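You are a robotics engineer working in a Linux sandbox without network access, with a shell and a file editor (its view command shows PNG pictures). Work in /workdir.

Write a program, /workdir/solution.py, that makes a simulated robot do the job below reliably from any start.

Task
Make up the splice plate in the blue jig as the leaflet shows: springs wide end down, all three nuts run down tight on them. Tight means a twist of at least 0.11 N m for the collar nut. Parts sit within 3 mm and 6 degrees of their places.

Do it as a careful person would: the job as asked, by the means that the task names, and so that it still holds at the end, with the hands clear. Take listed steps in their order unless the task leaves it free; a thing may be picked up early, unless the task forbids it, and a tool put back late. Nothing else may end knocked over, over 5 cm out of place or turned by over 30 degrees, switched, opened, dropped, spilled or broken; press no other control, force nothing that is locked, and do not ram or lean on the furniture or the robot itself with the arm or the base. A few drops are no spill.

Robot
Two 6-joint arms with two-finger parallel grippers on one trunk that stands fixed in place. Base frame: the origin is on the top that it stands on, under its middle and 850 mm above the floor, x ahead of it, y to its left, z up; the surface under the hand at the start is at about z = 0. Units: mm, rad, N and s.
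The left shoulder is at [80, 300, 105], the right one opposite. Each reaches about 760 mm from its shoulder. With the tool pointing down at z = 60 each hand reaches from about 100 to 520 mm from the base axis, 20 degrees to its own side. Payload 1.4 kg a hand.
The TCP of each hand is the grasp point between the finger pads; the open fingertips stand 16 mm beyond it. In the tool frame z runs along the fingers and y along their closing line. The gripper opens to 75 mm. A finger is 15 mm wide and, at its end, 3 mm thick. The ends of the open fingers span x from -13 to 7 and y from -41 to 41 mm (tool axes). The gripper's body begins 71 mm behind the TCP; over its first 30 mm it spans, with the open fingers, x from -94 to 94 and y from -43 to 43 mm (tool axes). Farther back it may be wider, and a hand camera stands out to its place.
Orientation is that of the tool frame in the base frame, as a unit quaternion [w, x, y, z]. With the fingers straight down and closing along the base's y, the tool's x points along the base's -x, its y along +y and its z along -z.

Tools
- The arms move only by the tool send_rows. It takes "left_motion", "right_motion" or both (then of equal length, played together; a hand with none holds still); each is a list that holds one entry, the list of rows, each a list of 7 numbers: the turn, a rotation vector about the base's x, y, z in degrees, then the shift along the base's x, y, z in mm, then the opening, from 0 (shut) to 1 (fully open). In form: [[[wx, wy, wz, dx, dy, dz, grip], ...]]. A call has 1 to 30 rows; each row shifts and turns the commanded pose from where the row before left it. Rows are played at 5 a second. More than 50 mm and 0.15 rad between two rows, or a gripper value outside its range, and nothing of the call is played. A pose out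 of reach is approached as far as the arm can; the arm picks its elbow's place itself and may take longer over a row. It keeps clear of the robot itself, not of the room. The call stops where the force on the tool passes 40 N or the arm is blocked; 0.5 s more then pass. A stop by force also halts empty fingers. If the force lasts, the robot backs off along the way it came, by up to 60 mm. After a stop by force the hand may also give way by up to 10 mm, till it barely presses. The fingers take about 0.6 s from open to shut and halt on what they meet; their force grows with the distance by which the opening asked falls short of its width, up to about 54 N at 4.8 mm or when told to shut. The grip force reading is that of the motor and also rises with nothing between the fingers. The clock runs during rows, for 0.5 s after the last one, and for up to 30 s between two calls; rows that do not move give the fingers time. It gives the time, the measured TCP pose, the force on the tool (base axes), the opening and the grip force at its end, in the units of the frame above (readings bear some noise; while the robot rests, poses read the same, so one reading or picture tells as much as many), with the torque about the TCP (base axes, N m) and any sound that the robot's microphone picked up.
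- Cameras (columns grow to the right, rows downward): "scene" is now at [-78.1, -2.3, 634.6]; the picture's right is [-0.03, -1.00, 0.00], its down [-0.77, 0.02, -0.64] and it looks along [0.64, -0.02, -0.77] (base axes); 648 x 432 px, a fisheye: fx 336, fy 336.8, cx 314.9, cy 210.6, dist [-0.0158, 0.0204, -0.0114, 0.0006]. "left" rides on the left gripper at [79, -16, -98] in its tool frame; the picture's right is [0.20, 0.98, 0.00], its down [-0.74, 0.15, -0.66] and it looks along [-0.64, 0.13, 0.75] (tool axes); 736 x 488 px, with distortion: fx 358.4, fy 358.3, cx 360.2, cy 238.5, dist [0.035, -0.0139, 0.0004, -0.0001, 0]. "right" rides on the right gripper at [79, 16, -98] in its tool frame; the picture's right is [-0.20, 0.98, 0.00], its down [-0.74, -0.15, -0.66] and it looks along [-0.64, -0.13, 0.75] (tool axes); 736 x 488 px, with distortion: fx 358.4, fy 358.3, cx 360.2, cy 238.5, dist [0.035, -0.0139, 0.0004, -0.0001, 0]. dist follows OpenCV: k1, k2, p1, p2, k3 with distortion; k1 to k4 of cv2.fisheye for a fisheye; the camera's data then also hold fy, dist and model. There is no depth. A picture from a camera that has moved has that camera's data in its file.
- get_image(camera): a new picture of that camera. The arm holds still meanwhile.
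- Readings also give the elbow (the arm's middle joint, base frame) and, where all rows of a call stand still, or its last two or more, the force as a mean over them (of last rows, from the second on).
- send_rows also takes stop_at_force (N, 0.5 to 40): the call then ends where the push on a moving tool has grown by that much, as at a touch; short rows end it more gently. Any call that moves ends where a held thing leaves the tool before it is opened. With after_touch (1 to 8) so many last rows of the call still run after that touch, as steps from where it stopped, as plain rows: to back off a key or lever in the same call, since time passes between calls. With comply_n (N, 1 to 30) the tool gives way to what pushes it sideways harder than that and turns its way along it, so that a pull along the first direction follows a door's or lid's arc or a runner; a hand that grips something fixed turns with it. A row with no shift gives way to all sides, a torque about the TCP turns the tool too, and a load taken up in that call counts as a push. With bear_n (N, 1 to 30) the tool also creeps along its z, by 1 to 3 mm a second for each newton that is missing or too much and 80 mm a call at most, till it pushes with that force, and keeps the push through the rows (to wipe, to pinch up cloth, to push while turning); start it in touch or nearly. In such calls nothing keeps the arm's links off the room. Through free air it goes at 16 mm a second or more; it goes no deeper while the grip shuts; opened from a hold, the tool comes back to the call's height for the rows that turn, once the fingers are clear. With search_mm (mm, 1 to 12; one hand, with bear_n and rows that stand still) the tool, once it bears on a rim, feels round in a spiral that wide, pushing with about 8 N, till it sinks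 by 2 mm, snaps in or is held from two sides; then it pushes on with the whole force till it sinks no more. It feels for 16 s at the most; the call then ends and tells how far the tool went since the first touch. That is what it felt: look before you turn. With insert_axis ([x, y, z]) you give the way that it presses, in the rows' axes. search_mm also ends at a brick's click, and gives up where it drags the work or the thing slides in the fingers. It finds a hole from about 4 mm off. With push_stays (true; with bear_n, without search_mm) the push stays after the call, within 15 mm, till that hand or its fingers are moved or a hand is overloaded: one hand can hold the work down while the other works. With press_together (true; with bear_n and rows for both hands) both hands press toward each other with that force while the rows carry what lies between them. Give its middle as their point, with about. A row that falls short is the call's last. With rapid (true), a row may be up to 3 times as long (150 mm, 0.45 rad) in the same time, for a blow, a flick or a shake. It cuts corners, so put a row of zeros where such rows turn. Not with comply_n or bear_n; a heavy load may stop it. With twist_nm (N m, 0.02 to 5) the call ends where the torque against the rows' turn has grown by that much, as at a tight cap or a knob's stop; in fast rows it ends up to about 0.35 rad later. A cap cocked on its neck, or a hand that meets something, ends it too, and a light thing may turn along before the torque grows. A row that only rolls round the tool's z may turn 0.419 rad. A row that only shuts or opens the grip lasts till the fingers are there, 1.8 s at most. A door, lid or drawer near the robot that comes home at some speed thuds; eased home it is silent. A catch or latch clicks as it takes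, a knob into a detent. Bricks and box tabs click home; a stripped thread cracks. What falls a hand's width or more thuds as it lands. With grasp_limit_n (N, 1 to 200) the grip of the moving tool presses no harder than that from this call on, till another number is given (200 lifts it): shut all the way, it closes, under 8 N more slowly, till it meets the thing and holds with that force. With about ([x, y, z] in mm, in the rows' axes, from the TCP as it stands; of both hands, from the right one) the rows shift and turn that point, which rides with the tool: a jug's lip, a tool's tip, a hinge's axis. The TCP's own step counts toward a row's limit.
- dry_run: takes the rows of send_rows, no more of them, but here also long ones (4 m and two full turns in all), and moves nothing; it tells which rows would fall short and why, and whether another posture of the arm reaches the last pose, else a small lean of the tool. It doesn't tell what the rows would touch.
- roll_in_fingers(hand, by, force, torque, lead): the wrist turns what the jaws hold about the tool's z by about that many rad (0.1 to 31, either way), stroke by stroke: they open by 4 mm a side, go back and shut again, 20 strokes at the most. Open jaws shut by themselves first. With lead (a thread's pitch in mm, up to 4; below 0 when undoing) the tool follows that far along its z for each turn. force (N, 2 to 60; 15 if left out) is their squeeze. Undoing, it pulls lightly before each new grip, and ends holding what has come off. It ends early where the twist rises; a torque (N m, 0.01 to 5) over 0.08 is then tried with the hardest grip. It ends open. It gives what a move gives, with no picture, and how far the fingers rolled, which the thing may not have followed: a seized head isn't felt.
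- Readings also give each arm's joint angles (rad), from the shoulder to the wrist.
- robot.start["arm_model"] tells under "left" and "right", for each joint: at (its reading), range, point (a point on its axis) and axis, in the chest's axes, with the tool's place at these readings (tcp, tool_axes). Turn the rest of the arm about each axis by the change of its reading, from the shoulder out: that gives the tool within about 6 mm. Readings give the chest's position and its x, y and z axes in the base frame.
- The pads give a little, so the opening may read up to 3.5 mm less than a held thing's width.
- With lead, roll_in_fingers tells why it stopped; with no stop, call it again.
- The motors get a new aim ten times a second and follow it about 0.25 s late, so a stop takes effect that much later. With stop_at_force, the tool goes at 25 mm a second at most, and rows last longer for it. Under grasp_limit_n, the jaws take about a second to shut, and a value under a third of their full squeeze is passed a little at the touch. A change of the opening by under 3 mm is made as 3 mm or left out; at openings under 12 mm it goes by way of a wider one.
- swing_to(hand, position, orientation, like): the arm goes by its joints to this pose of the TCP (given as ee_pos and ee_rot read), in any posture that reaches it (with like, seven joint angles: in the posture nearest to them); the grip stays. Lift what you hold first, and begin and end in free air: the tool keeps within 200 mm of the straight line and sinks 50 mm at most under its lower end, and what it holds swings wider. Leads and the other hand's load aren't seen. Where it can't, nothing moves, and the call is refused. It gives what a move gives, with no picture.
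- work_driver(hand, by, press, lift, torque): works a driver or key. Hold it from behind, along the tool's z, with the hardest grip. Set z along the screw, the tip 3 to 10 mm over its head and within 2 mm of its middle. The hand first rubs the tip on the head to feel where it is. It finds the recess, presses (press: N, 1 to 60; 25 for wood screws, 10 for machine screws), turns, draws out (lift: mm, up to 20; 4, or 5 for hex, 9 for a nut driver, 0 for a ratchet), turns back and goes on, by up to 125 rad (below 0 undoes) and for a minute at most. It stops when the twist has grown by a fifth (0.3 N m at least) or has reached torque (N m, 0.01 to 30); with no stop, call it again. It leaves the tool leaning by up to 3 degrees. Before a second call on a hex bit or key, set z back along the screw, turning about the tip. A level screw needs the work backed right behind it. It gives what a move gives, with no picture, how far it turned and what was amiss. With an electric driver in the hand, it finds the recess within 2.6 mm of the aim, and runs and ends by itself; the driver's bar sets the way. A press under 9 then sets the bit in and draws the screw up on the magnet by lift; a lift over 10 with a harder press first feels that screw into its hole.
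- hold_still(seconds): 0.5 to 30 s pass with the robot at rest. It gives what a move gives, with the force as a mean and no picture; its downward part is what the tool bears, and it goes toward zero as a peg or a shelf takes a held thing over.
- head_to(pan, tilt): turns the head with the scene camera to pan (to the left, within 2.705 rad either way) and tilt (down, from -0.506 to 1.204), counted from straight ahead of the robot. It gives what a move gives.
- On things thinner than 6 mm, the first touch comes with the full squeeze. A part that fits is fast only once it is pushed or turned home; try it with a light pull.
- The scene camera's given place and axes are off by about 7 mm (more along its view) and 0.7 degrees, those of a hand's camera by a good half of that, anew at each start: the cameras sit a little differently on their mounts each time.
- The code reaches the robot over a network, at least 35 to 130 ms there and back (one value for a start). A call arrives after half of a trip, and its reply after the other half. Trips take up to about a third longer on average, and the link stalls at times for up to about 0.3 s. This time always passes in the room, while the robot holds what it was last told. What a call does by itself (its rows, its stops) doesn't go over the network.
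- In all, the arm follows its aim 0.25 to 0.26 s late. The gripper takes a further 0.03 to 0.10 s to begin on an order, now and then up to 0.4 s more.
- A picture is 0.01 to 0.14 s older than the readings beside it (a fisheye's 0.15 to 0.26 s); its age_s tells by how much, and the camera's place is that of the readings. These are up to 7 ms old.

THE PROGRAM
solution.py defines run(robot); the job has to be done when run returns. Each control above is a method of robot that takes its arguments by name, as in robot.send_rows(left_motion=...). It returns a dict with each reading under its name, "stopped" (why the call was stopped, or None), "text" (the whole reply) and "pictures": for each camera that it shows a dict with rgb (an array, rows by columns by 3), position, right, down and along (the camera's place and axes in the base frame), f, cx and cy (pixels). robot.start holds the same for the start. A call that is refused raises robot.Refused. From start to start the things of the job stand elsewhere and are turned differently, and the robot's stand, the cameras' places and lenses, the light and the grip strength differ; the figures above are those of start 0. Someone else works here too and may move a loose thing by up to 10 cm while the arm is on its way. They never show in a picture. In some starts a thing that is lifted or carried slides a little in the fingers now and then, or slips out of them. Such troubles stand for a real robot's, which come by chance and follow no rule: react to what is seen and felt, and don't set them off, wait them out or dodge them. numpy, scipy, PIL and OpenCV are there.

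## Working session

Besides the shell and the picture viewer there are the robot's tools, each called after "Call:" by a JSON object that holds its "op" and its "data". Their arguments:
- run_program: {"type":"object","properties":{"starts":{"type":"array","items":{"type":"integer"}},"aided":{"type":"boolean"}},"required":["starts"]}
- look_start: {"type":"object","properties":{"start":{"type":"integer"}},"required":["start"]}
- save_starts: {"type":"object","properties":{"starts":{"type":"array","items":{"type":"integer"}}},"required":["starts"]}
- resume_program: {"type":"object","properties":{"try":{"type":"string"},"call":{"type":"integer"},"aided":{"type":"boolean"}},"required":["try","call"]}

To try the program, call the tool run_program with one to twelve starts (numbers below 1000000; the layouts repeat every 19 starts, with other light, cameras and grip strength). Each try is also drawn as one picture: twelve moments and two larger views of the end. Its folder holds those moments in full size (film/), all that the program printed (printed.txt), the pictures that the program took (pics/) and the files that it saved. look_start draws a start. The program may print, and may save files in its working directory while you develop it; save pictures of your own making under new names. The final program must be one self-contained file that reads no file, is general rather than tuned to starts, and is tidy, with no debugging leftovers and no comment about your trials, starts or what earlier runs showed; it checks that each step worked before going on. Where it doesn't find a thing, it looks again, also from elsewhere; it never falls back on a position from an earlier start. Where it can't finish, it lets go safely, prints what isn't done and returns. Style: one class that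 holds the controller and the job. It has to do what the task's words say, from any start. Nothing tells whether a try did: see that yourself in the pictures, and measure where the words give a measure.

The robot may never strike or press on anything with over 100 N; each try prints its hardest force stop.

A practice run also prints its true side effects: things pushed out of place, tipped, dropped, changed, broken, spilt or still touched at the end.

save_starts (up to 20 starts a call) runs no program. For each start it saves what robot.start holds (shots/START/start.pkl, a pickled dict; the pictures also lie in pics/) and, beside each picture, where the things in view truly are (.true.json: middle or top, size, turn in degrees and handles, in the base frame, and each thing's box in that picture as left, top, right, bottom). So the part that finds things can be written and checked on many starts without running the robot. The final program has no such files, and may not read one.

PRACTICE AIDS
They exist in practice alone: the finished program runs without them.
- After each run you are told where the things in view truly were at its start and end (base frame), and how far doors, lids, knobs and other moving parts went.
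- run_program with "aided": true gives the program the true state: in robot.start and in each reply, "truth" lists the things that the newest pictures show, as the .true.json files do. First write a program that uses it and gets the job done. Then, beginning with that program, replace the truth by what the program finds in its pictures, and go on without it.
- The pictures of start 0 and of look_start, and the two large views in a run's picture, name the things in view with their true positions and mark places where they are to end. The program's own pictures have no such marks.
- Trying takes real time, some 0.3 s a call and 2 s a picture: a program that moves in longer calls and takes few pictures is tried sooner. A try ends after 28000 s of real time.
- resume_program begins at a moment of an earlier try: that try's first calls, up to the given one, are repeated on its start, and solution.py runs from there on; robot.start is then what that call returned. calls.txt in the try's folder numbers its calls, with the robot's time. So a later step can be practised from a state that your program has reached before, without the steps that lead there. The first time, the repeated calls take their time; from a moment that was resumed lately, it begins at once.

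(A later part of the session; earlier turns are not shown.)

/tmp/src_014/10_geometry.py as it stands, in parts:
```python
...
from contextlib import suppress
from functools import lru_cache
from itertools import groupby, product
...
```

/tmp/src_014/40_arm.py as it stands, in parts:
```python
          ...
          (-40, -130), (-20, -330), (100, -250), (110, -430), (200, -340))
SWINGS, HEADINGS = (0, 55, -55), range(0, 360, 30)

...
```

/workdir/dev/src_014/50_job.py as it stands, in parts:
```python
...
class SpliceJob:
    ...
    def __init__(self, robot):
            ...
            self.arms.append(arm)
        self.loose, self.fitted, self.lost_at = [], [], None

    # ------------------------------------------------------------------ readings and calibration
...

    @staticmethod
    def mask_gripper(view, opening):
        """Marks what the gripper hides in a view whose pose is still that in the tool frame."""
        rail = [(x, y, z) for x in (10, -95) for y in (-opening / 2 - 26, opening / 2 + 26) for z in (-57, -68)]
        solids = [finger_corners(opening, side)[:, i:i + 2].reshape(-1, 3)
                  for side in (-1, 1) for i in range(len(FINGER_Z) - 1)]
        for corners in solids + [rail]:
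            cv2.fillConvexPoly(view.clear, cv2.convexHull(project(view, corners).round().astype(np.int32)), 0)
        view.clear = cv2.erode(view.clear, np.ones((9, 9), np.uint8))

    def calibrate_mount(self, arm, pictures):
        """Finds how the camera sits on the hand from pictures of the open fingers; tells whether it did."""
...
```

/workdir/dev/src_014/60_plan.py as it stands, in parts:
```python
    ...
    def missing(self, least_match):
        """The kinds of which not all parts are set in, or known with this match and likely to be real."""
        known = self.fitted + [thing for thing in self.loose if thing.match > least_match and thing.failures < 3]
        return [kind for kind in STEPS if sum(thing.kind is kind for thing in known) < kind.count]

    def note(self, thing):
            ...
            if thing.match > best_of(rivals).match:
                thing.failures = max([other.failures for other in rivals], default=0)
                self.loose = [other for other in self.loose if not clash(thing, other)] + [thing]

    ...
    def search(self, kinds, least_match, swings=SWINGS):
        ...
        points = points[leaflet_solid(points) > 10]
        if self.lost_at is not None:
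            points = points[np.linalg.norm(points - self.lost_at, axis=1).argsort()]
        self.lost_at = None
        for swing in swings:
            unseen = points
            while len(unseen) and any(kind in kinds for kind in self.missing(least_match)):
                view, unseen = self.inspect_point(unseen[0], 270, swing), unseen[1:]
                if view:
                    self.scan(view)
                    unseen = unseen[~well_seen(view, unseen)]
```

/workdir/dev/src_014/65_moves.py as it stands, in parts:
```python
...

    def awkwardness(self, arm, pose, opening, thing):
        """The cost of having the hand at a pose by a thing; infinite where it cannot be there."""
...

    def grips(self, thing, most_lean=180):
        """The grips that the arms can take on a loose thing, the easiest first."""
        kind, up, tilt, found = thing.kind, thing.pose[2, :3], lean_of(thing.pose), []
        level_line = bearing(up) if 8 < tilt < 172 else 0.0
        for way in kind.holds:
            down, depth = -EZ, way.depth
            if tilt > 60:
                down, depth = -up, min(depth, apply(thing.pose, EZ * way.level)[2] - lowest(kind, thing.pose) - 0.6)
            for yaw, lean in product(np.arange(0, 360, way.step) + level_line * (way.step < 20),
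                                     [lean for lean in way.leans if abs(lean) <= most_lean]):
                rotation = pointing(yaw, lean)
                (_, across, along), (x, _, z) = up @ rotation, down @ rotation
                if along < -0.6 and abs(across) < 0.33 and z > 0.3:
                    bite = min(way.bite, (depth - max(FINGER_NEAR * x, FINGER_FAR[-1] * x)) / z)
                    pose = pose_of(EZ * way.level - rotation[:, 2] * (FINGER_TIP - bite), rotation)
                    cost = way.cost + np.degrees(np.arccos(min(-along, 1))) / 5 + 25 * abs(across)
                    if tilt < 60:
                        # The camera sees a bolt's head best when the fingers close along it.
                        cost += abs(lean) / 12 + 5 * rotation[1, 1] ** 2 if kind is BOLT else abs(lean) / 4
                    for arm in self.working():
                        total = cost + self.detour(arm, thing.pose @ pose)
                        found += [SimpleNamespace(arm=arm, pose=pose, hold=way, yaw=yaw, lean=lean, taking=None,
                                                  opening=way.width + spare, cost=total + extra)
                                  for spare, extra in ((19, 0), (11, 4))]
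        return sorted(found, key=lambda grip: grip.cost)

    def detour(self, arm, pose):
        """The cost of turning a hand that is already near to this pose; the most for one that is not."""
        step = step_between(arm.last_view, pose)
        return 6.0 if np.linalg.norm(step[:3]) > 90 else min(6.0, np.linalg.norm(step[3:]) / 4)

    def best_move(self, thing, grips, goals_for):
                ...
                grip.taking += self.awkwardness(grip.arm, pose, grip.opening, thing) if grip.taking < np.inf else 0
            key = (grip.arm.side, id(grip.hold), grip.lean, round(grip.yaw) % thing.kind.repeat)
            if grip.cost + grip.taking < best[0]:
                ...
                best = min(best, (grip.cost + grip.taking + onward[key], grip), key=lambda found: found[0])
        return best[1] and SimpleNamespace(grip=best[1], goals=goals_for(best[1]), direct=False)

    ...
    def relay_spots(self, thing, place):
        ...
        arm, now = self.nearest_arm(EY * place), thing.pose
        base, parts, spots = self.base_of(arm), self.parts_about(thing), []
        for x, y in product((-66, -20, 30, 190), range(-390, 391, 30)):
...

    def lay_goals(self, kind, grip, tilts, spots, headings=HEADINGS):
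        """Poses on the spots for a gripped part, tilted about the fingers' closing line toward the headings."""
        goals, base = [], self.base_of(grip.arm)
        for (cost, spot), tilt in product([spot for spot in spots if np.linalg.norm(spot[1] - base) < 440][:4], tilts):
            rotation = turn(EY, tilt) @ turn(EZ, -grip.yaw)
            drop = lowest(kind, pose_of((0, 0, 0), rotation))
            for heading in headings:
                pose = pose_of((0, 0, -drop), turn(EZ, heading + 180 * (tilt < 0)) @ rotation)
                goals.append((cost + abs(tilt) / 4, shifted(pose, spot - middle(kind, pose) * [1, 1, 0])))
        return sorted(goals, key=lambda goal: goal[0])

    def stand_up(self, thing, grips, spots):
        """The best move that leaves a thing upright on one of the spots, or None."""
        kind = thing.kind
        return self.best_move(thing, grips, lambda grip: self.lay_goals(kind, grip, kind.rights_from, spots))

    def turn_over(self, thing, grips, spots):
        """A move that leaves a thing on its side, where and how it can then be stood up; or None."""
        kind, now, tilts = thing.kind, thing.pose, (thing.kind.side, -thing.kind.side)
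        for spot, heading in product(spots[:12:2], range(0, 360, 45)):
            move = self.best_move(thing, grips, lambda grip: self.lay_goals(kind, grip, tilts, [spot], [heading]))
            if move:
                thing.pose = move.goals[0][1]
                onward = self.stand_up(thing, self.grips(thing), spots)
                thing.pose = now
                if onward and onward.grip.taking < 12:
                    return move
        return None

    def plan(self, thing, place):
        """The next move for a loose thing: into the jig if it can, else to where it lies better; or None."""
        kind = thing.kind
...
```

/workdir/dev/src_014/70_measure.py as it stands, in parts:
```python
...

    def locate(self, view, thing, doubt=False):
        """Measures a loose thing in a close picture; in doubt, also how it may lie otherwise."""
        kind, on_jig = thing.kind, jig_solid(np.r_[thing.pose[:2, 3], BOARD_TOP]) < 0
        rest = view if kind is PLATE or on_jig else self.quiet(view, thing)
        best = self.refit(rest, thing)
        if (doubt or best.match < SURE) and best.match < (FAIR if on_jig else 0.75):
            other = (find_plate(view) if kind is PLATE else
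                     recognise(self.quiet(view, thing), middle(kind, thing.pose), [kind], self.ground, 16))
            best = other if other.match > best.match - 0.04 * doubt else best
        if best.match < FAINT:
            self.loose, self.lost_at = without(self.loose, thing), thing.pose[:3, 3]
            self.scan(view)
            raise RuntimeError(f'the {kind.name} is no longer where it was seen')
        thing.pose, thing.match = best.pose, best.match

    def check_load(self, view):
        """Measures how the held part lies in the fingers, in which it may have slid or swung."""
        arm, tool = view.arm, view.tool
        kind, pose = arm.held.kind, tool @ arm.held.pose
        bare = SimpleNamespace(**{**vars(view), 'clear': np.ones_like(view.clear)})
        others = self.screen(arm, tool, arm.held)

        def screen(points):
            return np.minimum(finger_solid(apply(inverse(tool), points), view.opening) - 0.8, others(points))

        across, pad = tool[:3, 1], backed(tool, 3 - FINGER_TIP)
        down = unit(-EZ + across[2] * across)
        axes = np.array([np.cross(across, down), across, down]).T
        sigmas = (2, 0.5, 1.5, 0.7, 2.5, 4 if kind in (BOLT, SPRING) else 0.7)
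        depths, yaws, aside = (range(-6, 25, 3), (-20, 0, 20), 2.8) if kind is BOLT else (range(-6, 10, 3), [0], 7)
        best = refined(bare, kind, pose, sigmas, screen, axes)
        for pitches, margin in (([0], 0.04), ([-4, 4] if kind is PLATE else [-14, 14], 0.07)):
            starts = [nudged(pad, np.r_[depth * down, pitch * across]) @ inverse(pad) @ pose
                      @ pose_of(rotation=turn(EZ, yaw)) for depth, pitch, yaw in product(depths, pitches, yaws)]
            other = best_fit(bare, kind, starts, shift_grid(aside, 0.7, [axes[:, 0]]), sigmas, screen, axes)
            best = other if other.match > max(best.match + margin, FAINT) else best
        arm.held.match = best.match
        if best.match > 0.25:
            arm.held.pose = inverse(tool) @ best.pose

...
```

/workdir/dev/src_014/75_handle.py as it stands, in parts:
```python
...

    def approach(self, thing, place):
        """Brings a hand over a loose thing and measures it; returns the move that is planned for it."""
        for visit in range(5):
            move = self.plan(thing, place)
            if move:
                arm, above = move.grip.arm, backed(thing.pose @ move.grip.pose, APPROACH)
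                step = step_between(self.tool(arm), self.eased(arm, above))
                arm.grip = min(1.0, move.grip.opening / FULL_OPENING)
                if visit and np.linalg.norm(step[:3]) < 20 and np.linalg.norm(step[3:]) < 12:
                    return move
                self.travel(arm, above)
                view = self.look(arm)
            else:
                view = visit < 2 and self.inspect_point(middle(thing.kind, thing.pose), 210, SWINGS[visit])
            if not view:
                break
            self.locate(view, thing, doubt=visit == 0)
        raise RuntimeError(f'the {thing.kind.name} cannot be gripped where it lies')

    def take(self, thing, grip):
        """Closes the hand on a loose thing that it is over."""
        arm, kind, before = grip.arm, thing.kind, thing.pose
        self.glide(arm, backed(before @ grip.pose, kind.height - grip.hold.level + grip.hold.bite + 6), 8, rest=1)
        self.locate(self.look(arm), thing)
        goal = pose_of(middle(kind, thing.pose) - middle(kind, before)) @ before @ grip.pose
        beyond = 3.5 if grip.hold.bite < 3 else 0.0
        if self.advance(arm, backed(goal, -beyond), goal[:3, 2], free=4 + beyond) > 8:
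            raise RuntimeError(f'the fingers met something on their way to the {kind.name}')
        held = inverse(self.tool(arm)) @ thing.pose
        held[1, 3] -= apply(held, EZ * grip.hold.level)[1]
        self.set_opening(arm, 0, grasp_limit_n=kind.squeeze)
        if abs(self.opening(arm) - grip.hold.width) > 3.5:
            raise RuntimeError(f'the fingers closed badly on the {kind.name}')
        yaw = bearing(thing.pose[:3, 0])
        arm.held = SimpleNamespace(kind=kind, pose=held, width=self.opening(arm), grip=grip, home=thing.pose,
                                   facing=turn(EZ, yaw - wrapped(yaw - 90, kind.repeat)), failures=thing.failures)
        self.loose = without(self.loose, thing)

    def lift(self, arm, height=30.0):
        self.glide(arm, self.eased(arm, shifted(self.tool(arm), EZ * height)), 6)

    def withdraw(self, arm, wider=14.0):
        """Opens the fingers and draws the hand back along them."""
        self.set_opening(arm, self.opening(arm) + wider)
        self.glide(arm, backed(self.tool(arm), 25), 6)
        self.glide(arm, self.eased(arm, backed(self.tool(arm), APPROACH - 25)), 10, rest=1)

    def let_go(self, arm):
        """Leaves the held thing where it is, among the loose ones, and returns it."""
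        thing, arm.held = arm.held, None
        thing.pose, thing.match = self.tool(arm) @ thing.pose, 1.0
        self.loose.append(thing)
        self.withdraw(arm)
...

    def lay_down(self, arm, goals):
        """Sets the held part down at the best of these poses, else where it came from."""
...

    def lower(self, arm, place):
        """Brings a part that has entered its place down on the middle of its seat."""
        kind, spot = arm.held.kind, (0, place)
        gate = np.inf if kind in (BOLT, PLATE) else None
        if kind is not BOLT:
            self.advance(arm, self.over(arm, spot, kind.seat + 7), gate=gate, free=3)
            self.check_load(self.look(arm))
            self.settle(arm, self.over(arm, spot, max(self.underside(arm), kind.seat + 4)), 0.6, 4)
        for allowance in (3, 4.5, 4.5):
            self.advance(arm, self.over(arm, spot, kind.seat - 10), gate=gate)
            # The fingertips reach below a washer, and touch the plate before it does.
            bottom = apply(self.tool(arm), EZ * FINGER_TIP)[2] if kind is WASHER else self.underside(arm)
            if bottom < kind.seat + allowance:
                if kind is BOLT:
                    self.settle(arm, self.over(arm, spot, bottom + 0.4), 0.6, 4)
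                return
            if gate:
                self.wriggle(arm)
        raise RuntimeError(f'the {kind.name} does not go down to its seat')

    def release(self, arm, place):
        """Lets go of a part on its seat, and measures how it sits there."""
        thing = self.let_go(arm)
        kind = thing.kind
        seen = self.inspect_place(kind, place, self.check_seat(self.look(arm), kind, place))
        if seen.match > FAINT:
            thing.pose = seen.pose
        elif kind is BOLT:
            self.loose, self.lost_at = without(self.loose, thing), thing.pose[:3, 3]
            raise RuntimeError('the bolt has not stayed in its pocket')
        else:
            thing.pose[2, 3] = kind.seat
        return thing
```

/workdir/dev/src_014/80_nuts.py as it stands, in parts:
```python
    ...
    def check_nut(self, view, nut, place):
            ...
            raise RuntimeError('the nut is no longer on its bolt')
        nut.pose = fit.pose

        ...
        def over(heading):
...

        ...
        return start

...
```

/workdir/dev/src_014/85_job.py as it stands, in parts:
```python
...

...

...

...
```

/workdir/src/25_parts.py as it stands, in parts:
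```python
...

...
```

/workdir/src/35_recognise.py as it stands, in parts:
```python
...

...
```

```bash
cd /workdir; cat > dev/sub.py <<'E'
import re
def sub(f,a,b):
    f='/workdir/src/'+f; s=open(f).read(); assert s.count(a)==1,(f,a,s.count(a)); open(f,'w').write(s.replace(a,b))
def func(f,name,text,indent='    '):
    """replaces a whole function/method (with its decorator)"""
    f='/workdir/src/'+f; s=open(f).read()
    m=re.search(r'^(%s@\w+.*\n)?%sdef %s\(.*?(?=^\n+%s(def |@|# -)|^\n\n\S|\Z)'%(indent,indent,name,indent),s,flags=re.S|re.M) if False else None
    L=s.split('\n'); i=[k for k,l in enumerate(L) if l.startswith(f'{indent}def {name}(')]; assert len(i)==1,(f,name); i=i[0]; j=i+1
    while j<len(L) and (not L[j].strip() or L[j].startswith(indent+' ')): j+=1
    while not L[j-1].strip(): j-=1
    if L[i-1].startswith(indent+'@'): i-=1
    new=text.strip('\n').split('\n') if text else []
    if not text: j+=1 if indent else 2
    open(f,'w').write('\n'.join(L[:i]+new+L[j:]))
E
cd dev; python - <<'E'
from sub import *
sub('25_parts.py','FAINT, FAIR, SURE = 0.33, 0.45, 0.55','TRACE, FAINT, FAIR, SURE = 0.26, 0.33, 0.45, 0.55')
sub('40_arm.py','''SWINGS, HEADINGS''','''LOOKOUTS = np.array([(x, y, 20.0) for x, y in (*SURVEY, *product(range(-110, 280, 40), range(-480, 481, 40)))])
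LOOKOUTS = LOOKOUTS[leaflet_solid(LOOKOUTS) > 10]
SWINGS, HEADINGS''')
sub('50_job.py','''        self.loose, self.fitted, self.lost_at = [], [], None
''','''        self.loose, self.fitted, self.lost_at, self.vacated = [], [], None, []
        self.unseen, self.tried, self.touch_ups = dict.fromkeys(SWINGS, LOOKOUTS), [], 0
''')
F='60_plan.py'
sub(F,'thing.match > least_match and thing.failures < 3]','thing.match > least_match and promising(thing)]')
sub(F,'''                thing.failures = max([other.failures for other in rivals], default=0)
''','''                denials = sum(np.linalg.norm(middle(thing.kind, thing.pose) - point) < 21 for point in self.vacated)
                thing.failures = max([denials] + [other.failures for other in rivals])
''')
func(F,'search','''
    def search(self, kinds, least_match, swings=SWINGS, near=None):
        """Looks over the board, or only near a point, until all of these kinds are known with this match."""
        for swing in swings:
            while len(self.unseen[swing]) and any(kind in kinds for kind in self.missing(least_match)):
                point, rest = self.unseen[swing][0], self.unseen[swing][1:]
                if near is not None and np.linalg.norm((point - near)[:2]) > 110:
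                    break
                view = self.inspect_point(point, 270, swing)
                self.unseen[swing] = rest[~well_seen(view, rest)] if view else rest
                if view:
                    self.scan(view)
''')
F='65_moves.py'
func(F,'awkwardness','''
    def awkwardness(self, arm, pose, opening, thing, give=0.0):
        """The cost of having the hand at a pose by a thing; infinite where it cannot be there."""
        cost = self.strain(arm, pose)
        if cost == np.inf:
            return cost
        spare, ground = self.room([pose], opening, but=thing)
        return cost + 1.5 * max(0.0, 7 - spare) + max(0.0, -ground) if min(spare, ground + 3) > -give else np.inf
''')
func(F,'grips','''
    def grips(self, thing, most_lean=180):
        """The grips that the arms can take on a loose thing, the easiest first."""
        kind, up, tilt, found = thing.kind, thing.pose[2, :3], lean_of(thing.pose), []
        level_line = bearing(up) if 8 < tilt < 172 else 0.0
        for way in kind.holds:
            down, depth = -EZ, way.depth
            if tilt > 60:
                down, depth = -up, min(depth, apply(thing.pose, EZ * way.level)[2] - lowest(kind, thing.pose) - 0.6)
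            for yaw, lean in product(np.arange(0, 360, way.step) + level_line * (way.step < 20),
                                     [lean for lean in way.leans if abs(lean) <= most_lean]):
                rotation = pointing(yaw, lean)
                (_, across, along), (x, _, z) = up @ rotation, down @ rotation
                if along > -0.55 or abs(across) > 0.33 or z < 0.3:
                    continue
                bite = min(way.bite, (depth - max(FINGER_NEAR * x, FINGER_FAR[-1] * x)) / z)
                pose = pose_of(EZ * way.level - rotation[:, 2] * (FINGER_TIP - bite), rotation)
                tool = thing.pose @ pose
                # Fingers that close across the plate would find no floor beside a washer that lies on it.
                if kind is WASHER and on_jig(thing) and abs(tool[1, 1]) < 0.9:
                    continue
                cost = way.cost + np.degrees(np.arccos(min(-along, 1))) / 5 + 25 * abs(across)
                cost += 6 * sum(np.linalg.norm(step_between(tool, other)) < 20 for other in self.tried)
                if tilt < 60:
                    # The camera sees a bolt's head best when the fingers close along it.
                    cost += abs(lean) / 12 + 5 * rotation[1, 1] ** 2 if kind is BOLT else abs(lean) / 4
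                found += [SimpleNamespace(arm=arm, pose=pose, hold=way, lean=lean, taking=None, opening=way.width + spare,
                                          cost=cost + self.detour(arm, tool) + extra)
                          for arm, (spare, extra) in product(self.working(), ((19, 0), (11, 4)))]
        return sorted(found, key=lambda grip: grip.cost)
''')
sub(F,'round(grip.yaw) % thing.kind.repeat)','round(bearing(grip.pose[:3, 1])) % thing.kind.repeat)')
sub(F,'''        return best[1] and SimpleNamespace(grip=best[1], goals=goals_for(best[1]), direct=False)''',
'''        return best[1] and SimpleNamespace(grip=best[1], goals_for=goals_for, direct=False)''')
sub(F,'''        base, parts, spots = self.base_of(arm), self.parts_about(thing), []''',
'''        base, parts, spots = self.base_of(arm), np.vstack([self.parts_about(thing), *self.vacated[-3:]]), []''')
func(F,'lay_goals','''
    def lay_goals(self, kind, grip, tilts, spots, headings=HEADINGS):
        """Poses on the spots for a gripped part, tilted about the fingers' closing line toward the headings."""
        goals, reaches = [], [np.linalg.norm(spot - self.base_of(grip.arm)) for _, spot in spots]
        near = [(cost + max(0.0, reach - 360) / 10, spot) for (cost, spot), reach in zip(spots, reaches) if reach < 470]
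        for (cost, spot), tilt in product(sorted(near, key=lambda spot: spot[0])[:4], tilts):
            rotation = turn(EY, tilt) @ turn(EZ, 90 - bearing(grip.pose[:3, 1]))
            drop = lowest(kind, pose_of((0, 0, 0), rotation))
            for heading in headings:
                pose = pose_of((0, 0, -drop), turn(EZ, heading + 180 * (tilt < 0)) @ rotation)
                goals.append((cost + abs(tilt) / 4, shifted(pose, spot - middle(kind, pose) * [1, 1, 0])))
        return sorted(goals, key=lambda goal: goal[0])
''')
func(F,'turn_over','''
    def turn_over(self, thing, grips, spots):
        """A move that leaves a thing on its side, where and how it can then be stood up; or None."""
        kind, now, tilts = thing.kind, thing.pose, (thing.kind.side, -thing.kind.side)
        for spot, heading in product(spots[:12:2], range(0, 360, 45)):
            goals_for = partial(self.lay_goals, kind, tilts=tilts, spots=[spot], headings=[heading])
            move = self.best_move(thing, grips, goals_for)
            if move:
                thing.pose = goals_for(move.grip)[0][1]
                onward = self.stand_up(thing, self.grips(thing), spots)
                thing.pose = now
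                if onward and onward.grip.taking < 12:
                    return move
        return None
''')
func(F,'stand_up','''
    def stand_up(self, thing, grips, spots):
        """The best move that leaves a thing upright on one of the spots, or None."""
        return self.best_move(thing, grips, partial(self.lay_goals, thing.kind, tilts=thing.kind.rights_from, spots=spots))
''')
sub('10_geometry.py','from functools import lru_cache','from functools import lru_cache, partial')
sub('25_parts.py','''def entry_height(kind):''','''def on_jig(thing):
    return jig_solid(np.r_[middle(thing.kind, thing.pose)[:2], BOARD_TOP]) < 0


def entry_height(kind):''')
F='70_measure.py'
func(F,'refit','''
    @staticmethod
    def refit(view, thing, screen=None):
        """A loose thing fitted anew, near to where and how it was last seen."""
        kind, level = thing.kind, abs(thing.pose[2, 2]) > 0.99
        poses = [pose_of(thing.pose[:3, 3], rotation) for family in kind.attitudes for rotation in family
                 if level and rotation[2, 2] * thing.pose[2, 2] > 0.98]
        poses = poses or [nudged(thing.pose, np.r_[0, 0, 0, 0, 0, yaw]) for yaw in (-4, 0, 4)]
        tilt = 0.7 if level else 4
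        return best_fit(view, kind, poses, shift_grid(13, 1), (3, 3, 2, tilt, tilt, 15), screen)
''')
sub('25_parts.py','''height=6, repeat=180, squeeze=200,
''','''height=6, repeat=180, squeeze=200, attitudes=[],
''')
func(F,'locate','''
    def locate(self, view, thing, doubt=False):
        """Measures a loose thing in a close picture that does not hide it; in doubt, also how it may lie otherwise."""
        kind, screen = thing.kind, self.screen(view.arm, view.tool)
        if shown_share(view, thing, screen) < 0.5 and not on_jig(thing):
            return
        rest = view if kind is PLATE or on_jig(thing) else self.quiet(view, thing)
        best = self.refit(rest, thing, screen)
        enough = FAIR if on_jig(thing) else SURE if not doubt else 0.75 if lean_of(thing.pose) < 8 else np.inf
        if best.match < enough:
            other = (find_plate(view) if kind is PLATE else
                     recognise(self.quiet(view, thing), middle(kind, thing.pose), [kind], self.ground, 16))
            best = other if other.match > max(FAINT, best.match - 0.04 * doubt) else best
        if best.match < (TRACE if thing.match > FAIR else FAINT) or is_bare_board(view, best):
            self.forget(thing)
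            self.scan(view)
            raise RuntimeError(f'the {kind.name} is no longer where it was seen')
        same = np.linalg.norm(middle(kind, best.pose) - middle(kind, thing.pose)) < 8
        thing.pose, thing.match = best.pose, max(best.match, same * thing.match)
        # A thing that was misjudged from afar may be known twice.
        for other in without(self.loose, thing):
            if other.kind is kind and gap(other.pose, thing.pose) < 70 and shown_share(view, other, screen) > 0.8:
                if self.refit(hushed(view, fixture_edges(), [thing]), other, screen).match < TRACE:
                    self.loose = without(self.loose, other)

    def forget(self, thing):
        """Drops a thing from those that are known; if it was surely there, it is sought round that place."""
        self.loose = without(self.loose, thing)
        self.vacated.append(middle(thing.kind, thing.pose))
        if thing.match > FAIR:
            self.lost_at = self.vacated[-1]
''')
sub('35_recognise.py','''def is_bare_board(''','''def shown_share(view, thing, screen):
    """How much of a thing's outline is in the picture, and hidden neither by the hand nor by a screen."""
    shown = trace(view, part_edges(view, thing.kind, thing.pose, screen))[0]
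    return len(shown) / len(part_edges(view, thing.kind, thing.pose))


def is_bare_board(''')
sub(F,'''        depths, yaws, aside = (range(-6, 25, 3), (-20, 0, 20), 2.8) if kind is BOLT else (range(-6, 10, 3), [0], 7)
        best = refined(bare, kind, pose, sigmas, screen, axes)
        for pitches, margin in (([0], 0.04), ([-4, 4] if kind is PLATE else [-14, 14], 0.07)):
            starts = [nudged(pad, np.r_[depth * down, pitch * across]) @ inverse(pad) @ pose
                      @ pose_of(rotation=turn(EZ, yaw)) for depth, pitch, yaw in product(depths, pitches, yaws)]
            other = best_fit(bare, kind, starts, shift_grid(aside, 0.7, [axes[:, 0]]), sigmas, screen, axes)
            best = other if other.match > max(best.match + margin, FAINT) else best
        arm.held.match = best.match
        if best.match > 0.25:
''','''        depths, yaws = (range(-6, 31, 3), (-20, 0, 20)) if kind is BOLT else (range(-6, 10, 3), [0])
        best = refined(bare, kind, pose, sigmas, screen, axes)
        for slides, pitches, margin in ((depths if kind is BOLT else [0], [0], 0.04), (depths, [0], 0.1),
                                        (depths, [-4, 4] if kind is PLATE else [-30, -14, 14, 30], 0.14)):
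            if margin < 0.1 or best.match < 0.38:
                starts = [nudged(pad, np.r_[slide * down, pitch * across]) @ inverse(pad) @ pose
                          @ pose_of(rotation=turn(EZ, yaw)) for slide, pitch, yaw in product(slides, pitches, yaws)]
                other = best_fit(bare, kind, starts, shift_grid(5, 0.7, [axes[:, 0]]), sigmas, screen, axes)
                best = other if other.match > max(best.match + margin, FAINT) else best
        arm.held.match = best.match
        if best.match > TRACE:
''')
F='75_handle.py'
func(F,'approach','''
    def approach(self, thing, place):
        """Brings a hand over a loose thing and measures it; returns the move that is planned for it."""
        glances = 0
        for visit in range(5):
            before = thing.pose
            move = (visit or thing.failures < 2 or has_entered(thing, place)) and self.plan(thing, place)
            if move:
                arm = move.grip.arm
                arm.grip = min(1.0, move.grip.opening / FULL_OPENING)
                self.travel(arm, backed(before @ move.grip.pose, APPROACH))
                view = self.look(arm)
            elif glances < 2:
                glances += 1
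                view = self.inspect_point(middle(thing.kind, before), 210, SWINGS[(thing.failures + glances + 1) % 3])
            else:
                break
            if view:
                self.locate(view, thing, doubt=True)
            if move and self.follow(thing, before, move.grip):
                return move
        raise RuntimeError(f'the {thing.kind.name} cannot be gripped where it lies')

    def follow(self, thing, before, grip):
        """Carries a grip over to a thing's new measure; tells whether that is near enough for the grip to do."""
        repeat = thing.kind.repeat if thing.kind.repeat > 15 and lean_of(before) < 60 else 2
        goal = max((thing.pose @ pose_of(rotation=turn(EZ, own)) for own in range(0, 360, repeat)),
                   key=lambda pose: np.sum(pose[:3, :3] * before[:3, :3])) @ grip.pose
        step, grip.pose = step_between(before @ grip.pose, goal), inverse(thing.pose) @ goal
        return (np.linalg.norm(step[:3]) < 14 and np.linalg.norm(step[3:]) < 12
                and self.awkwardness(grip.arm, goal, grip.opening, thing, give=2) < np.inf)
''')
func(F,'take','''
    def take(self, thing, grip):
        """Closes the hand on a loose thing that it is over."""
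        arm, kind, before = grip.arm, thing.kind, thing.pose
        self.glide(arm, backed(before @ grip.pose, kind.height - grip.hold.level + grip.hold.bite + 6), 8, rest=1)
        self.locate(self.look(arm), thing)
        goal = pose_of(middle(kind, thing.pose) - middle(kind, before)) @ before @ grip.pose
        self.tried.append(goal)
        # A part that lies flat is gripped with the fingertips just off what it lies on, which they feel for.
        beyond = 3.5 if grip.hold.bite < 3 else 0.0
        short = self.advance(arm, backed(goal, -beyond), goal[:3, 2], free=4 + beyond)
        if short > 8:
            raise RuntimeError(f'the fingers met something on their way to the {kind.name}')
        if beyond:
            self.ease_off(arm)
        elif short < 1:
            self.settle(arm, goal, 1.5, 2)
        self.set_opening(arm, 0, grasp_limit_n=kind.squeeze)
        if abs(self.opening(arm) - grip.hold.width) > 3.5:
            raise RuntimeError(f'the fingers closed badly on the {kind.name}')
        held, yaw = inverse(self.tool(arm)) @ thing.pose, bearing(thing.pose[:3, 0])
        held[1, 3] -= apply(held, EZ * grip.hold.level)[1]
        arm.held = SimpleNamespace(kind=kind, pose=held, width=self.opening(arm), home=thing.pose,
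                                   facing=turn(EZ, yaw - wrapped(yaw - 90, kind.repeat)), failures=thing.failures)
        self.loose, self.tried = without(self.loose, thing), self.tried[:-1]

    def ease_off(self, arm):
        """Raises the tool until it has just left what it pressed on."""
        start = self.tool(arm)[2, 3]
        for _ in range(6):
            if self.tool(arm)[2, 3] < start + 0.4:
                self.play(arm, [np.r_[0, 0, 0.6, 0, 0, 0]])
''')
func(F,'lay_down','''
    def lay_down(self, arm, goals_for):
        """Sets the held part down at the best of the poses that suit its grip, else where it came from."""
        self.check_load(self.look(arm))
        goals = goals_for(SimpleNamespace(arm=arm, pose=inverse(arm.held.pose)))
        _, goal = self.best_goal(arm, arm.held, arm.held.pose, goals, self.opening(arm) + 12)
        goal = arm.held.home if goal is None else goal
        self.travel(arm, shifted(goal, EZ * 40) @ inverse(arm.held.pose))
        self.check_load(self.look(arm))
        self.glide(arm, shifted(goal, EZ * 14) @ inverse(arm.held.pose), 8)
        for _ in range(3):
            if self.advance(arm, shifted(goal, EZ * -12) @ inverse(arm.held.pose)) < 18:
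                break
        thing = self.let_go(arm)
        self.locate(self.look(arm), thing, doubt=True)
''')
func(F,'lower','''
    def lower(self, arm, place):
        """Brings a part that has entered its place down on the middle of its seat."""
        kind, spot = arm.held.kind, (0, place)
        gate = np.inf if kind in (BOLT, PLATE) else None
        if kind is not BOLT:
            self.advance(arm, self.over(arm, spot, kind.seat + 7), gate=gate, free=3)
            self.check_load(self.look(arm))
            self.settle(arm, self.over(arm, spot, max(self.underside(arm), kind.seat + 4)), 0.6, 4)
        for allowance in (3, 4.5, 4.5):
            self.advance(arm, self.over(arm, spot, kind.seat - 10), gate=gate)
            if self.underside(arm) < kind.seat + allowance:
                if kind is not PLATE:
                    self.settle(arm, self.over(arm, spot, self.underside(arm) + 0.5), 0.6, 4)
                return
            if gate:
                self.wriggle(arm)
        raise RuntimeError(f'the {kind.name} does not go down to its seat')

    def lower_washer(self, arm, place):
        """Brings a washer down its bolt. The fingertips reach below it, and stay off the plate lest they drag it."""
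        for clearance in (4.0, 2.2):
            tips = apply(self.tool(arm), hand_points(round(self.opening(arm))))[:, 2].min()
            goal = self.over(arm, (0, place), WASHER.seat + clearance + max(0.0, self.underside(arm) - tips))
            if self.advance(arm, goal, free=3) > 5:
                raise RuntimeError('the washer does not go down to its seat')
            if clearance > 3:
                self.check_load(self.look(arm))
        if lean_of(self.tool(arm) @ arm.held.pose) > 12:
            raise RuntimeError('the washer has swung in the fingers')
        self.settle(arm, goal, 0.5, 4)
''')
func(F,'release','''
    def release(self, arm, place):
        """Lets go of a part on its seat, and measures how it sits there."""
        thing = self.let_go(arm)
        seen = self.inspect_place(thing.kind, place, self.check_seat(self.look(arm), thing.kind, place))
        if seen.match < FAINT:
            self.forget(thing)
            raise RuntimeError(f'the {thing.kind.name} has not stayed at its place')
        thing.pose = seen.pose
        return thing
''')
F='80_nuts.py'
sub(F,'''        nut.pose = fit.pose
''','''        nut.pose = shifted(fit.pose, EZ * (nut.pose[2, 3] - fit.pose[2, 3]) / 3)
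''')
sub(F,'EZ * (FINGER_TIP - flats.bite), pointing','EZ * (FINGER_TIP - flats.bite + 1), pointing')
sub(F,'''        self.settle(arm, over(start), 1.0, 3)
        self.set_opening(arm, 0, grasp_limit_n=squeeze)
        if abs(self.opening(arm) - NUT.holds[0].width) > 3.5:
            raise RuntimeError('the fingers closed badly on the nut')
        return start
''','''        for _ in range(2):
            self.settle(arm, over(start), 1.0, 3)
            self.set_opening(arm, 0, grasp_limit_n=squeeze)
            excess = self.opening(arm) - NUT.holds[0].width
            if abs(excess) < 3.5:
                return start
            # The fingers have met the flange below the flats, or the bolt above them.
            nut.pose = shifted(nut.pose, EZ * 2.5 * np.sign(excess))
            self.set_opening(arm, 36)
        raise RuntimeError('the fingers closed badly on the nut')
''')
F='85_job.py'
sub(F,'''        if self.lost_at is not None and np.linalg.norm(self.lost_at[:2] - (0, place)) < 60:
            seen = self.inspect_place(kind, place)
            if seen.match > FAIR:
                self.loose.append(seen)
        if self.lost_at is not None or all(thing.failures == 3 for thing in candidates()):
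            self.search([kind], FAINT)
''','''        if self.lost_at is not None:
            lost_at, self.lost_at = self.lost_at, None
            if np.linalg.norm(lost_at[:2] - (0, place)) < 60:
                seen = self.inspect_place(kind, place)
                if seen.match > FAIR:
                    self.loose.append(seen)
            self.unseen = dict.fromkeys(SWINGS, LOOKOUTS[np.linalg.norm(LOOKOUTS - lost_at, axis=1).argsort()])
            self.search([kind], FAIR, near=lost_at)
        if not any(promising(thing) for thing in candidates()):
            self.search([kind], FAINT)
''')
func(F,'attempt','''
    def attempt(self, kind, place):
        """Moves one part of a kind toward its place; tells whether it now sits there."""
        thing, leeway = self.next_part(kind, place), 0.35 * self.touch_ups
        if not sits(thing, place, leeway):
            entered = has_entered(thing, place)
            thing.failures, self.touch_ups = thing.failures + 1, self.touch_ups + entered
            move = self.approach(thing, place)
            arm, entered = move.grip.arm, has_entered(thing, place)
            self.take(thing, move.grip)
            if not move.direct:
                arm.held.failures = min(0, arm.held.failures - 2)
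                self.lift(arm)
                self.lay_down(arm, move.goals_for)
                return False
            if not entered:
                self.lift(arm)
                self.enter(arm, place)
            if kind is NUT:
                thing = self.run_down(arm, place)
            else:
                (self.lower_washer if kind is WASHER else self.lower)(arm, place)
                thing = self.release(arm, place)
                if not sits(thing, place, leeway):
                    return False
        thing.place = place
        self.loose = [other for other in self.loose if not clash(thing, other)]
        self.fitted.append(thing)
        return True
''')
sub(F,'''                kind, goals = arm.held.kind, []
                self.glide(arm, self.lifted(arm, self.tool(arm)), 8)
                if kind is not PLATE:
                    spots = self.relay_spots(SimpleNamespace(kind=kind, pose=arm.held.home), place)
                    goals = self.lay_goals(kind, arm.held.grip, kind.rights_from, spots)
                self.lay_down(arm, goals)
''','''                kind = arm.held.kind
                self.glide(arm, self.lifted(arm, self.tool(arm)), 8)
                spots = [] if kind is PLATE else self.relay_spots(SimpleNamespace(kind=kind, pose=arm.held.home), place)
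                self.lay_down(arm, partial(self.lay_goals, kind, tilts=kind.rights_from, spots=spots))
''')
sub('25_parts.py','most_lean=30, slack=1.8,','most_lean=30, slack=1.8, rights_from=[],')
sub(F,'''        trouble = None
        for _ in range(14):''','''        trouble, self.tried, self.touch_ups = None, [], 0
        self.unseen = dict.fromkeys(SWINGS, LOOKOUTS)
        for _ in range(20):''')
E
cat plantest.py
```

```text
from lib import *
from table import table
import time
def things_of(s):
    J=np.array([*JIGS[s],0]); out=[]
    for t in table(s):
        k=KINDS[t['name']]; c=np.array(t['centre'])-J
        Rm=turn(EZ,t['yaw'])
        if t['tilt']>3: Rm=(turn(EX,t['tilt'])@Rm) if t['tilt']<60 else Rm@turn(EX,t['tilt'])
        out.append(SimpleNamespace(kind=k,pose=pose_of(c-Rm[:,2]*k.height/2,Rm),match=1,failures=0))
    return out
def mkjob(s):
    st=pickle.load(open(f'/workdir/shots/{s}/start.pkl','rb'))
    job=SpliceJob(SimpleNamespace(start=st,Refused=KeyError)); job.stand=pose_of(-np.array([*JIGS[s],0.]))
    for a in job.arms: a.calibrated=not(s==5 and a.side=='right')
    job.loose=things_of(s); return job
if __name__=='__main__':
  for s in map(int,sys.argv[1:]):
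    job=mkjob(s); o=''; t0=time.time()
    for kind in (BOLT,PLATE,WASHER,SPRING,NUT):
        T=sorted([t for t in job.loose if t.kind is kind],key=lambda t:-t.pose[1,3]); o+=' | '+kind.name[0].upper()
        for t,place in zip(T,[0] if kind is PLATE else POCKETS):
            o+=' '
            for i in range(5):
                m=job.plan(t,place)
                if m is None: o+='NONE(%d,%d)'%tuple(t.pose[:2,3]); break
                g=m.grip; o+='%s%d'%(g.arm.side[0],g.lean)
                if m.direct:
                    job.loose=without(job.loose,t); t.pose=pose_of((0,place,kind.seat),turn(EZ,90)); job.fitted.append(t); o+=('[%d %d]'%job.stroke_limits(g.arm,place) if kind is NUT else ''); break
                c,goal=job.best_goal(g.arm,t,inverse(g.pose),m.goals,g.hold.width+11); o+='>(%d,%d t%d)'%(*goal[:2,3],lean_of(goal)+.5)
                if lean_of(goal)<60: goal=pose_of((*goal[:2,3],12),turn(EZ,17))
                t.pose=goal
    print(s,o,'%.0fs'%(time.time()-t0),flush=True)
```

```bash
cd /workdir/dev; export OMP_NUM_THREADS=1 OPENBLAS_NUM_THREADS=1; python - <<'E'
from sub import *
sub('70_measure.py','''        if best.match < (TRACE if thing.match > FAIR else FAINT) or is_bare_board(view, best):
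''','''        if best.match < FAINT and (best.match < TRACE or thing.match < FAIR or is_bare_board(view, best)):
''')
E
sed -i 's/m.goals,g.hold/m.goals_for(g),g.hold/' plantest.py
cat > mc.py <<'E'
# mc.py n seed : planner coverage for dropped bolts
from plantest import *
from multiprocessing import Pool
def drop(job,rng,region):
    P=skin(BOLT.edges); P=np.vstack([P,[(0,0,z) for z in range(12,52,4)]])
    while True:
        x,y=rng.uniform(*region[0]),rng.uniform(*region[1]); hd=rng.uniform(0,360); own=rng.choice([0,180,0,180,90]); best=(99,None)
        for pitch in range(50,131,3):
            Rm=turn(EZ,hd)@turn(EX,pitch)@turn(EZ,own); Q=(P-[0,0,19])@Rm.T+[x,y,0]; zs=np.arange(2,60,.5)
            ok=job.ground(Q[None]+zs[:,None,None]*EZ).min(1)>-.2; bad=np.flatnonzero(~ok); i=bad[-1]+1 if len(bad) else 0
            if i<len(zs) and zs[i]<best[0]: best=(zs[i],pose_of(np.array([x,y,zs[i]])-Rm[:,2]*19,Rm))
        if best[1] is not None and best[0]<45 and leaflet_solid(apply(best[1],P)).min()>.5:
            Q=apply(best[1],P)
            if np.linalg.norm(Q[:,None]-job.parts_about(None)[None],axis=2).min()>3: return best[1]
def work(i):
    rng=np.random.default_rng(i); s=int(rng.integers(19)); job=mkjob(s); k=int(rng.integers(3))
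    B=sorted([t for t in job.loose if t.kind is BOLT],key=lambda t:-t.pose[1,3])
    for t,place in zip(B[:k],POCKETS): job.loose=without(job.loose,t); t.pose=pose_of((0,place,BOLT.seat),turn(EZ,90)); job.fitted.append(t)
    t=B[k]; job.loose=without(job.loose,t); place=POCKETS[k]
    t.pose=drop(job,rng,((-85,90),(place-70,place+70))); t.pose=nudged(t.pose,np.r_[rng.normal(0,1,3),0,0,0]); job.loose.append(t); p0=t.pose; o=''; t0=time.process_time()
    for j in range(5):
        m=job.plan(t,place)
        if not m: o+='NONE'; break
        g=m.grip; o+='%s%d/%d(%.0f)'%(g.arm.side[0],g.lean,g.hold.level,g.taking)
        if m.direct: break
        c,goal=job.best_goal(g.arm,t,inverse(g.pose),m.goals_for(g),g.hold.width+11); o+='>(%d,%d t%d) '%(*goal[:2,3],lean_of(goal)+.5)
        t.pose=goal
    return 'NONE' in o,f'{i} L{s} k{k} mid {middle(BOLT,p0).round()} lean {lean_of(p0):.0f} to {bearing(p0[:3,2]):.0f} own {abs(p0[2,0]):.1f}: {o} {time.process_time()-t0:.0f}s',o.count('>')
if __name__=='__main__':
    ids=eval(sys.argv[1]); R=Pool(2).map(work,ids,1)
    print('none',sum(r[0] for r in R),'of',len(R),'relays',np.bincount([r[2] for r in R if not r[0]]))
    for r in R:
        if r[0] or len(sys.argv)>2: print(r[1])
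E
time python mc.py "range(60)"
```

```text
multiprocessing.pool.RemoteTraceback: 
"""
Traceback (most recent call last):
  File "/workdir/dev/mc.py", line 19, in work
    t=B[k]; job.loose=without(job.loose,t); place=POCKETS[k]
      ~^^^
IndexError: list index out of range
"""

The above exception was the direct cause of the following exception:

Traceback (most recent call last):
  File "/workdir/dev/mc.py", line 30, in <module>
    ids=eval(sys.argv[1]); R=Pool(2).map(work,ids,1)
                             ~~~~~~~~~~~^^^^^^^^^^^^
IndexError: list index out of range

real	1m8.387s
user	2m12.004s
sys	0m0.258s
```

```bash
cd /workdir/dev; export OMP_NUM_THREADS=1 OPENBLAS_NUM_THREADS=1; sed -i 's/key=lambda t:-t.pose\[1,3\])$/key=lambda t:-t.pose[1,3]); k=min(k,len(B)-1)/' mc.py; time python mc.py "range(80)"
```

```text
none 15 of 80 relays [ 0 27 38]
13 L17 k1 mid [80. 10. 19.] lean 89 to -89 own 0.0: NONE 1s
18 L16 k1 mid [ 44. -36.  32.] lean 125 to -60 own 0.8: NONE 1s
19 L11 k1 mid [ 78. -38.  18.] lean 89 to -68 own 0.0: NONE 1s
21 L5 k2 mid [ 24. -77.  35.] lean 92 to -58 own 0.0: NONE 1s
27 L0 k2 mid [ -24. -150.   24.] lean 80 to 26 own 0.0: NONE 1s
37 L3 k1 mid [ 25. -61.  32.] lean 89 to 163 own 0.0: NONE 1s
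40 L10 k2 mid [ 38. -44.  31.] lean 119 to -69 own 0.0: NONE 1s
42 L1 k2 mid [-16. -47.  35.] lean 98 to 161 own 0.0: NONE 1s
44 L12 k0 mid [-40.  80.  25.] lean 113 to -101 own 0.0: NONE 1s
48 L2 k1 mid [12.  5. 43.] lean 92 to 160 own 1.0: NONE 1s
49 L0 k1 mid [ 14. -11.  41.] lean 95 to 135 own 1.0: NONE 1s
51 L7 k2 mid [ -26. -136.   33.] lean 101 to -10 own 1.0: NONE 1s
62 L8 k1 mid [52. 41. 24.] lean 113 to 14 own 0.0: NONE 1s
71 L18 k0 mid [  4. 141.  29.] lean 128 to 139 own 0.0: NONE 1s
76 L10 k2 mid [ -31. -100.   37.] lean 104 to -102 own 0.0: NONE 1s
real	1m34.379s
user	3m6.324s
sys	0m0.284s
```

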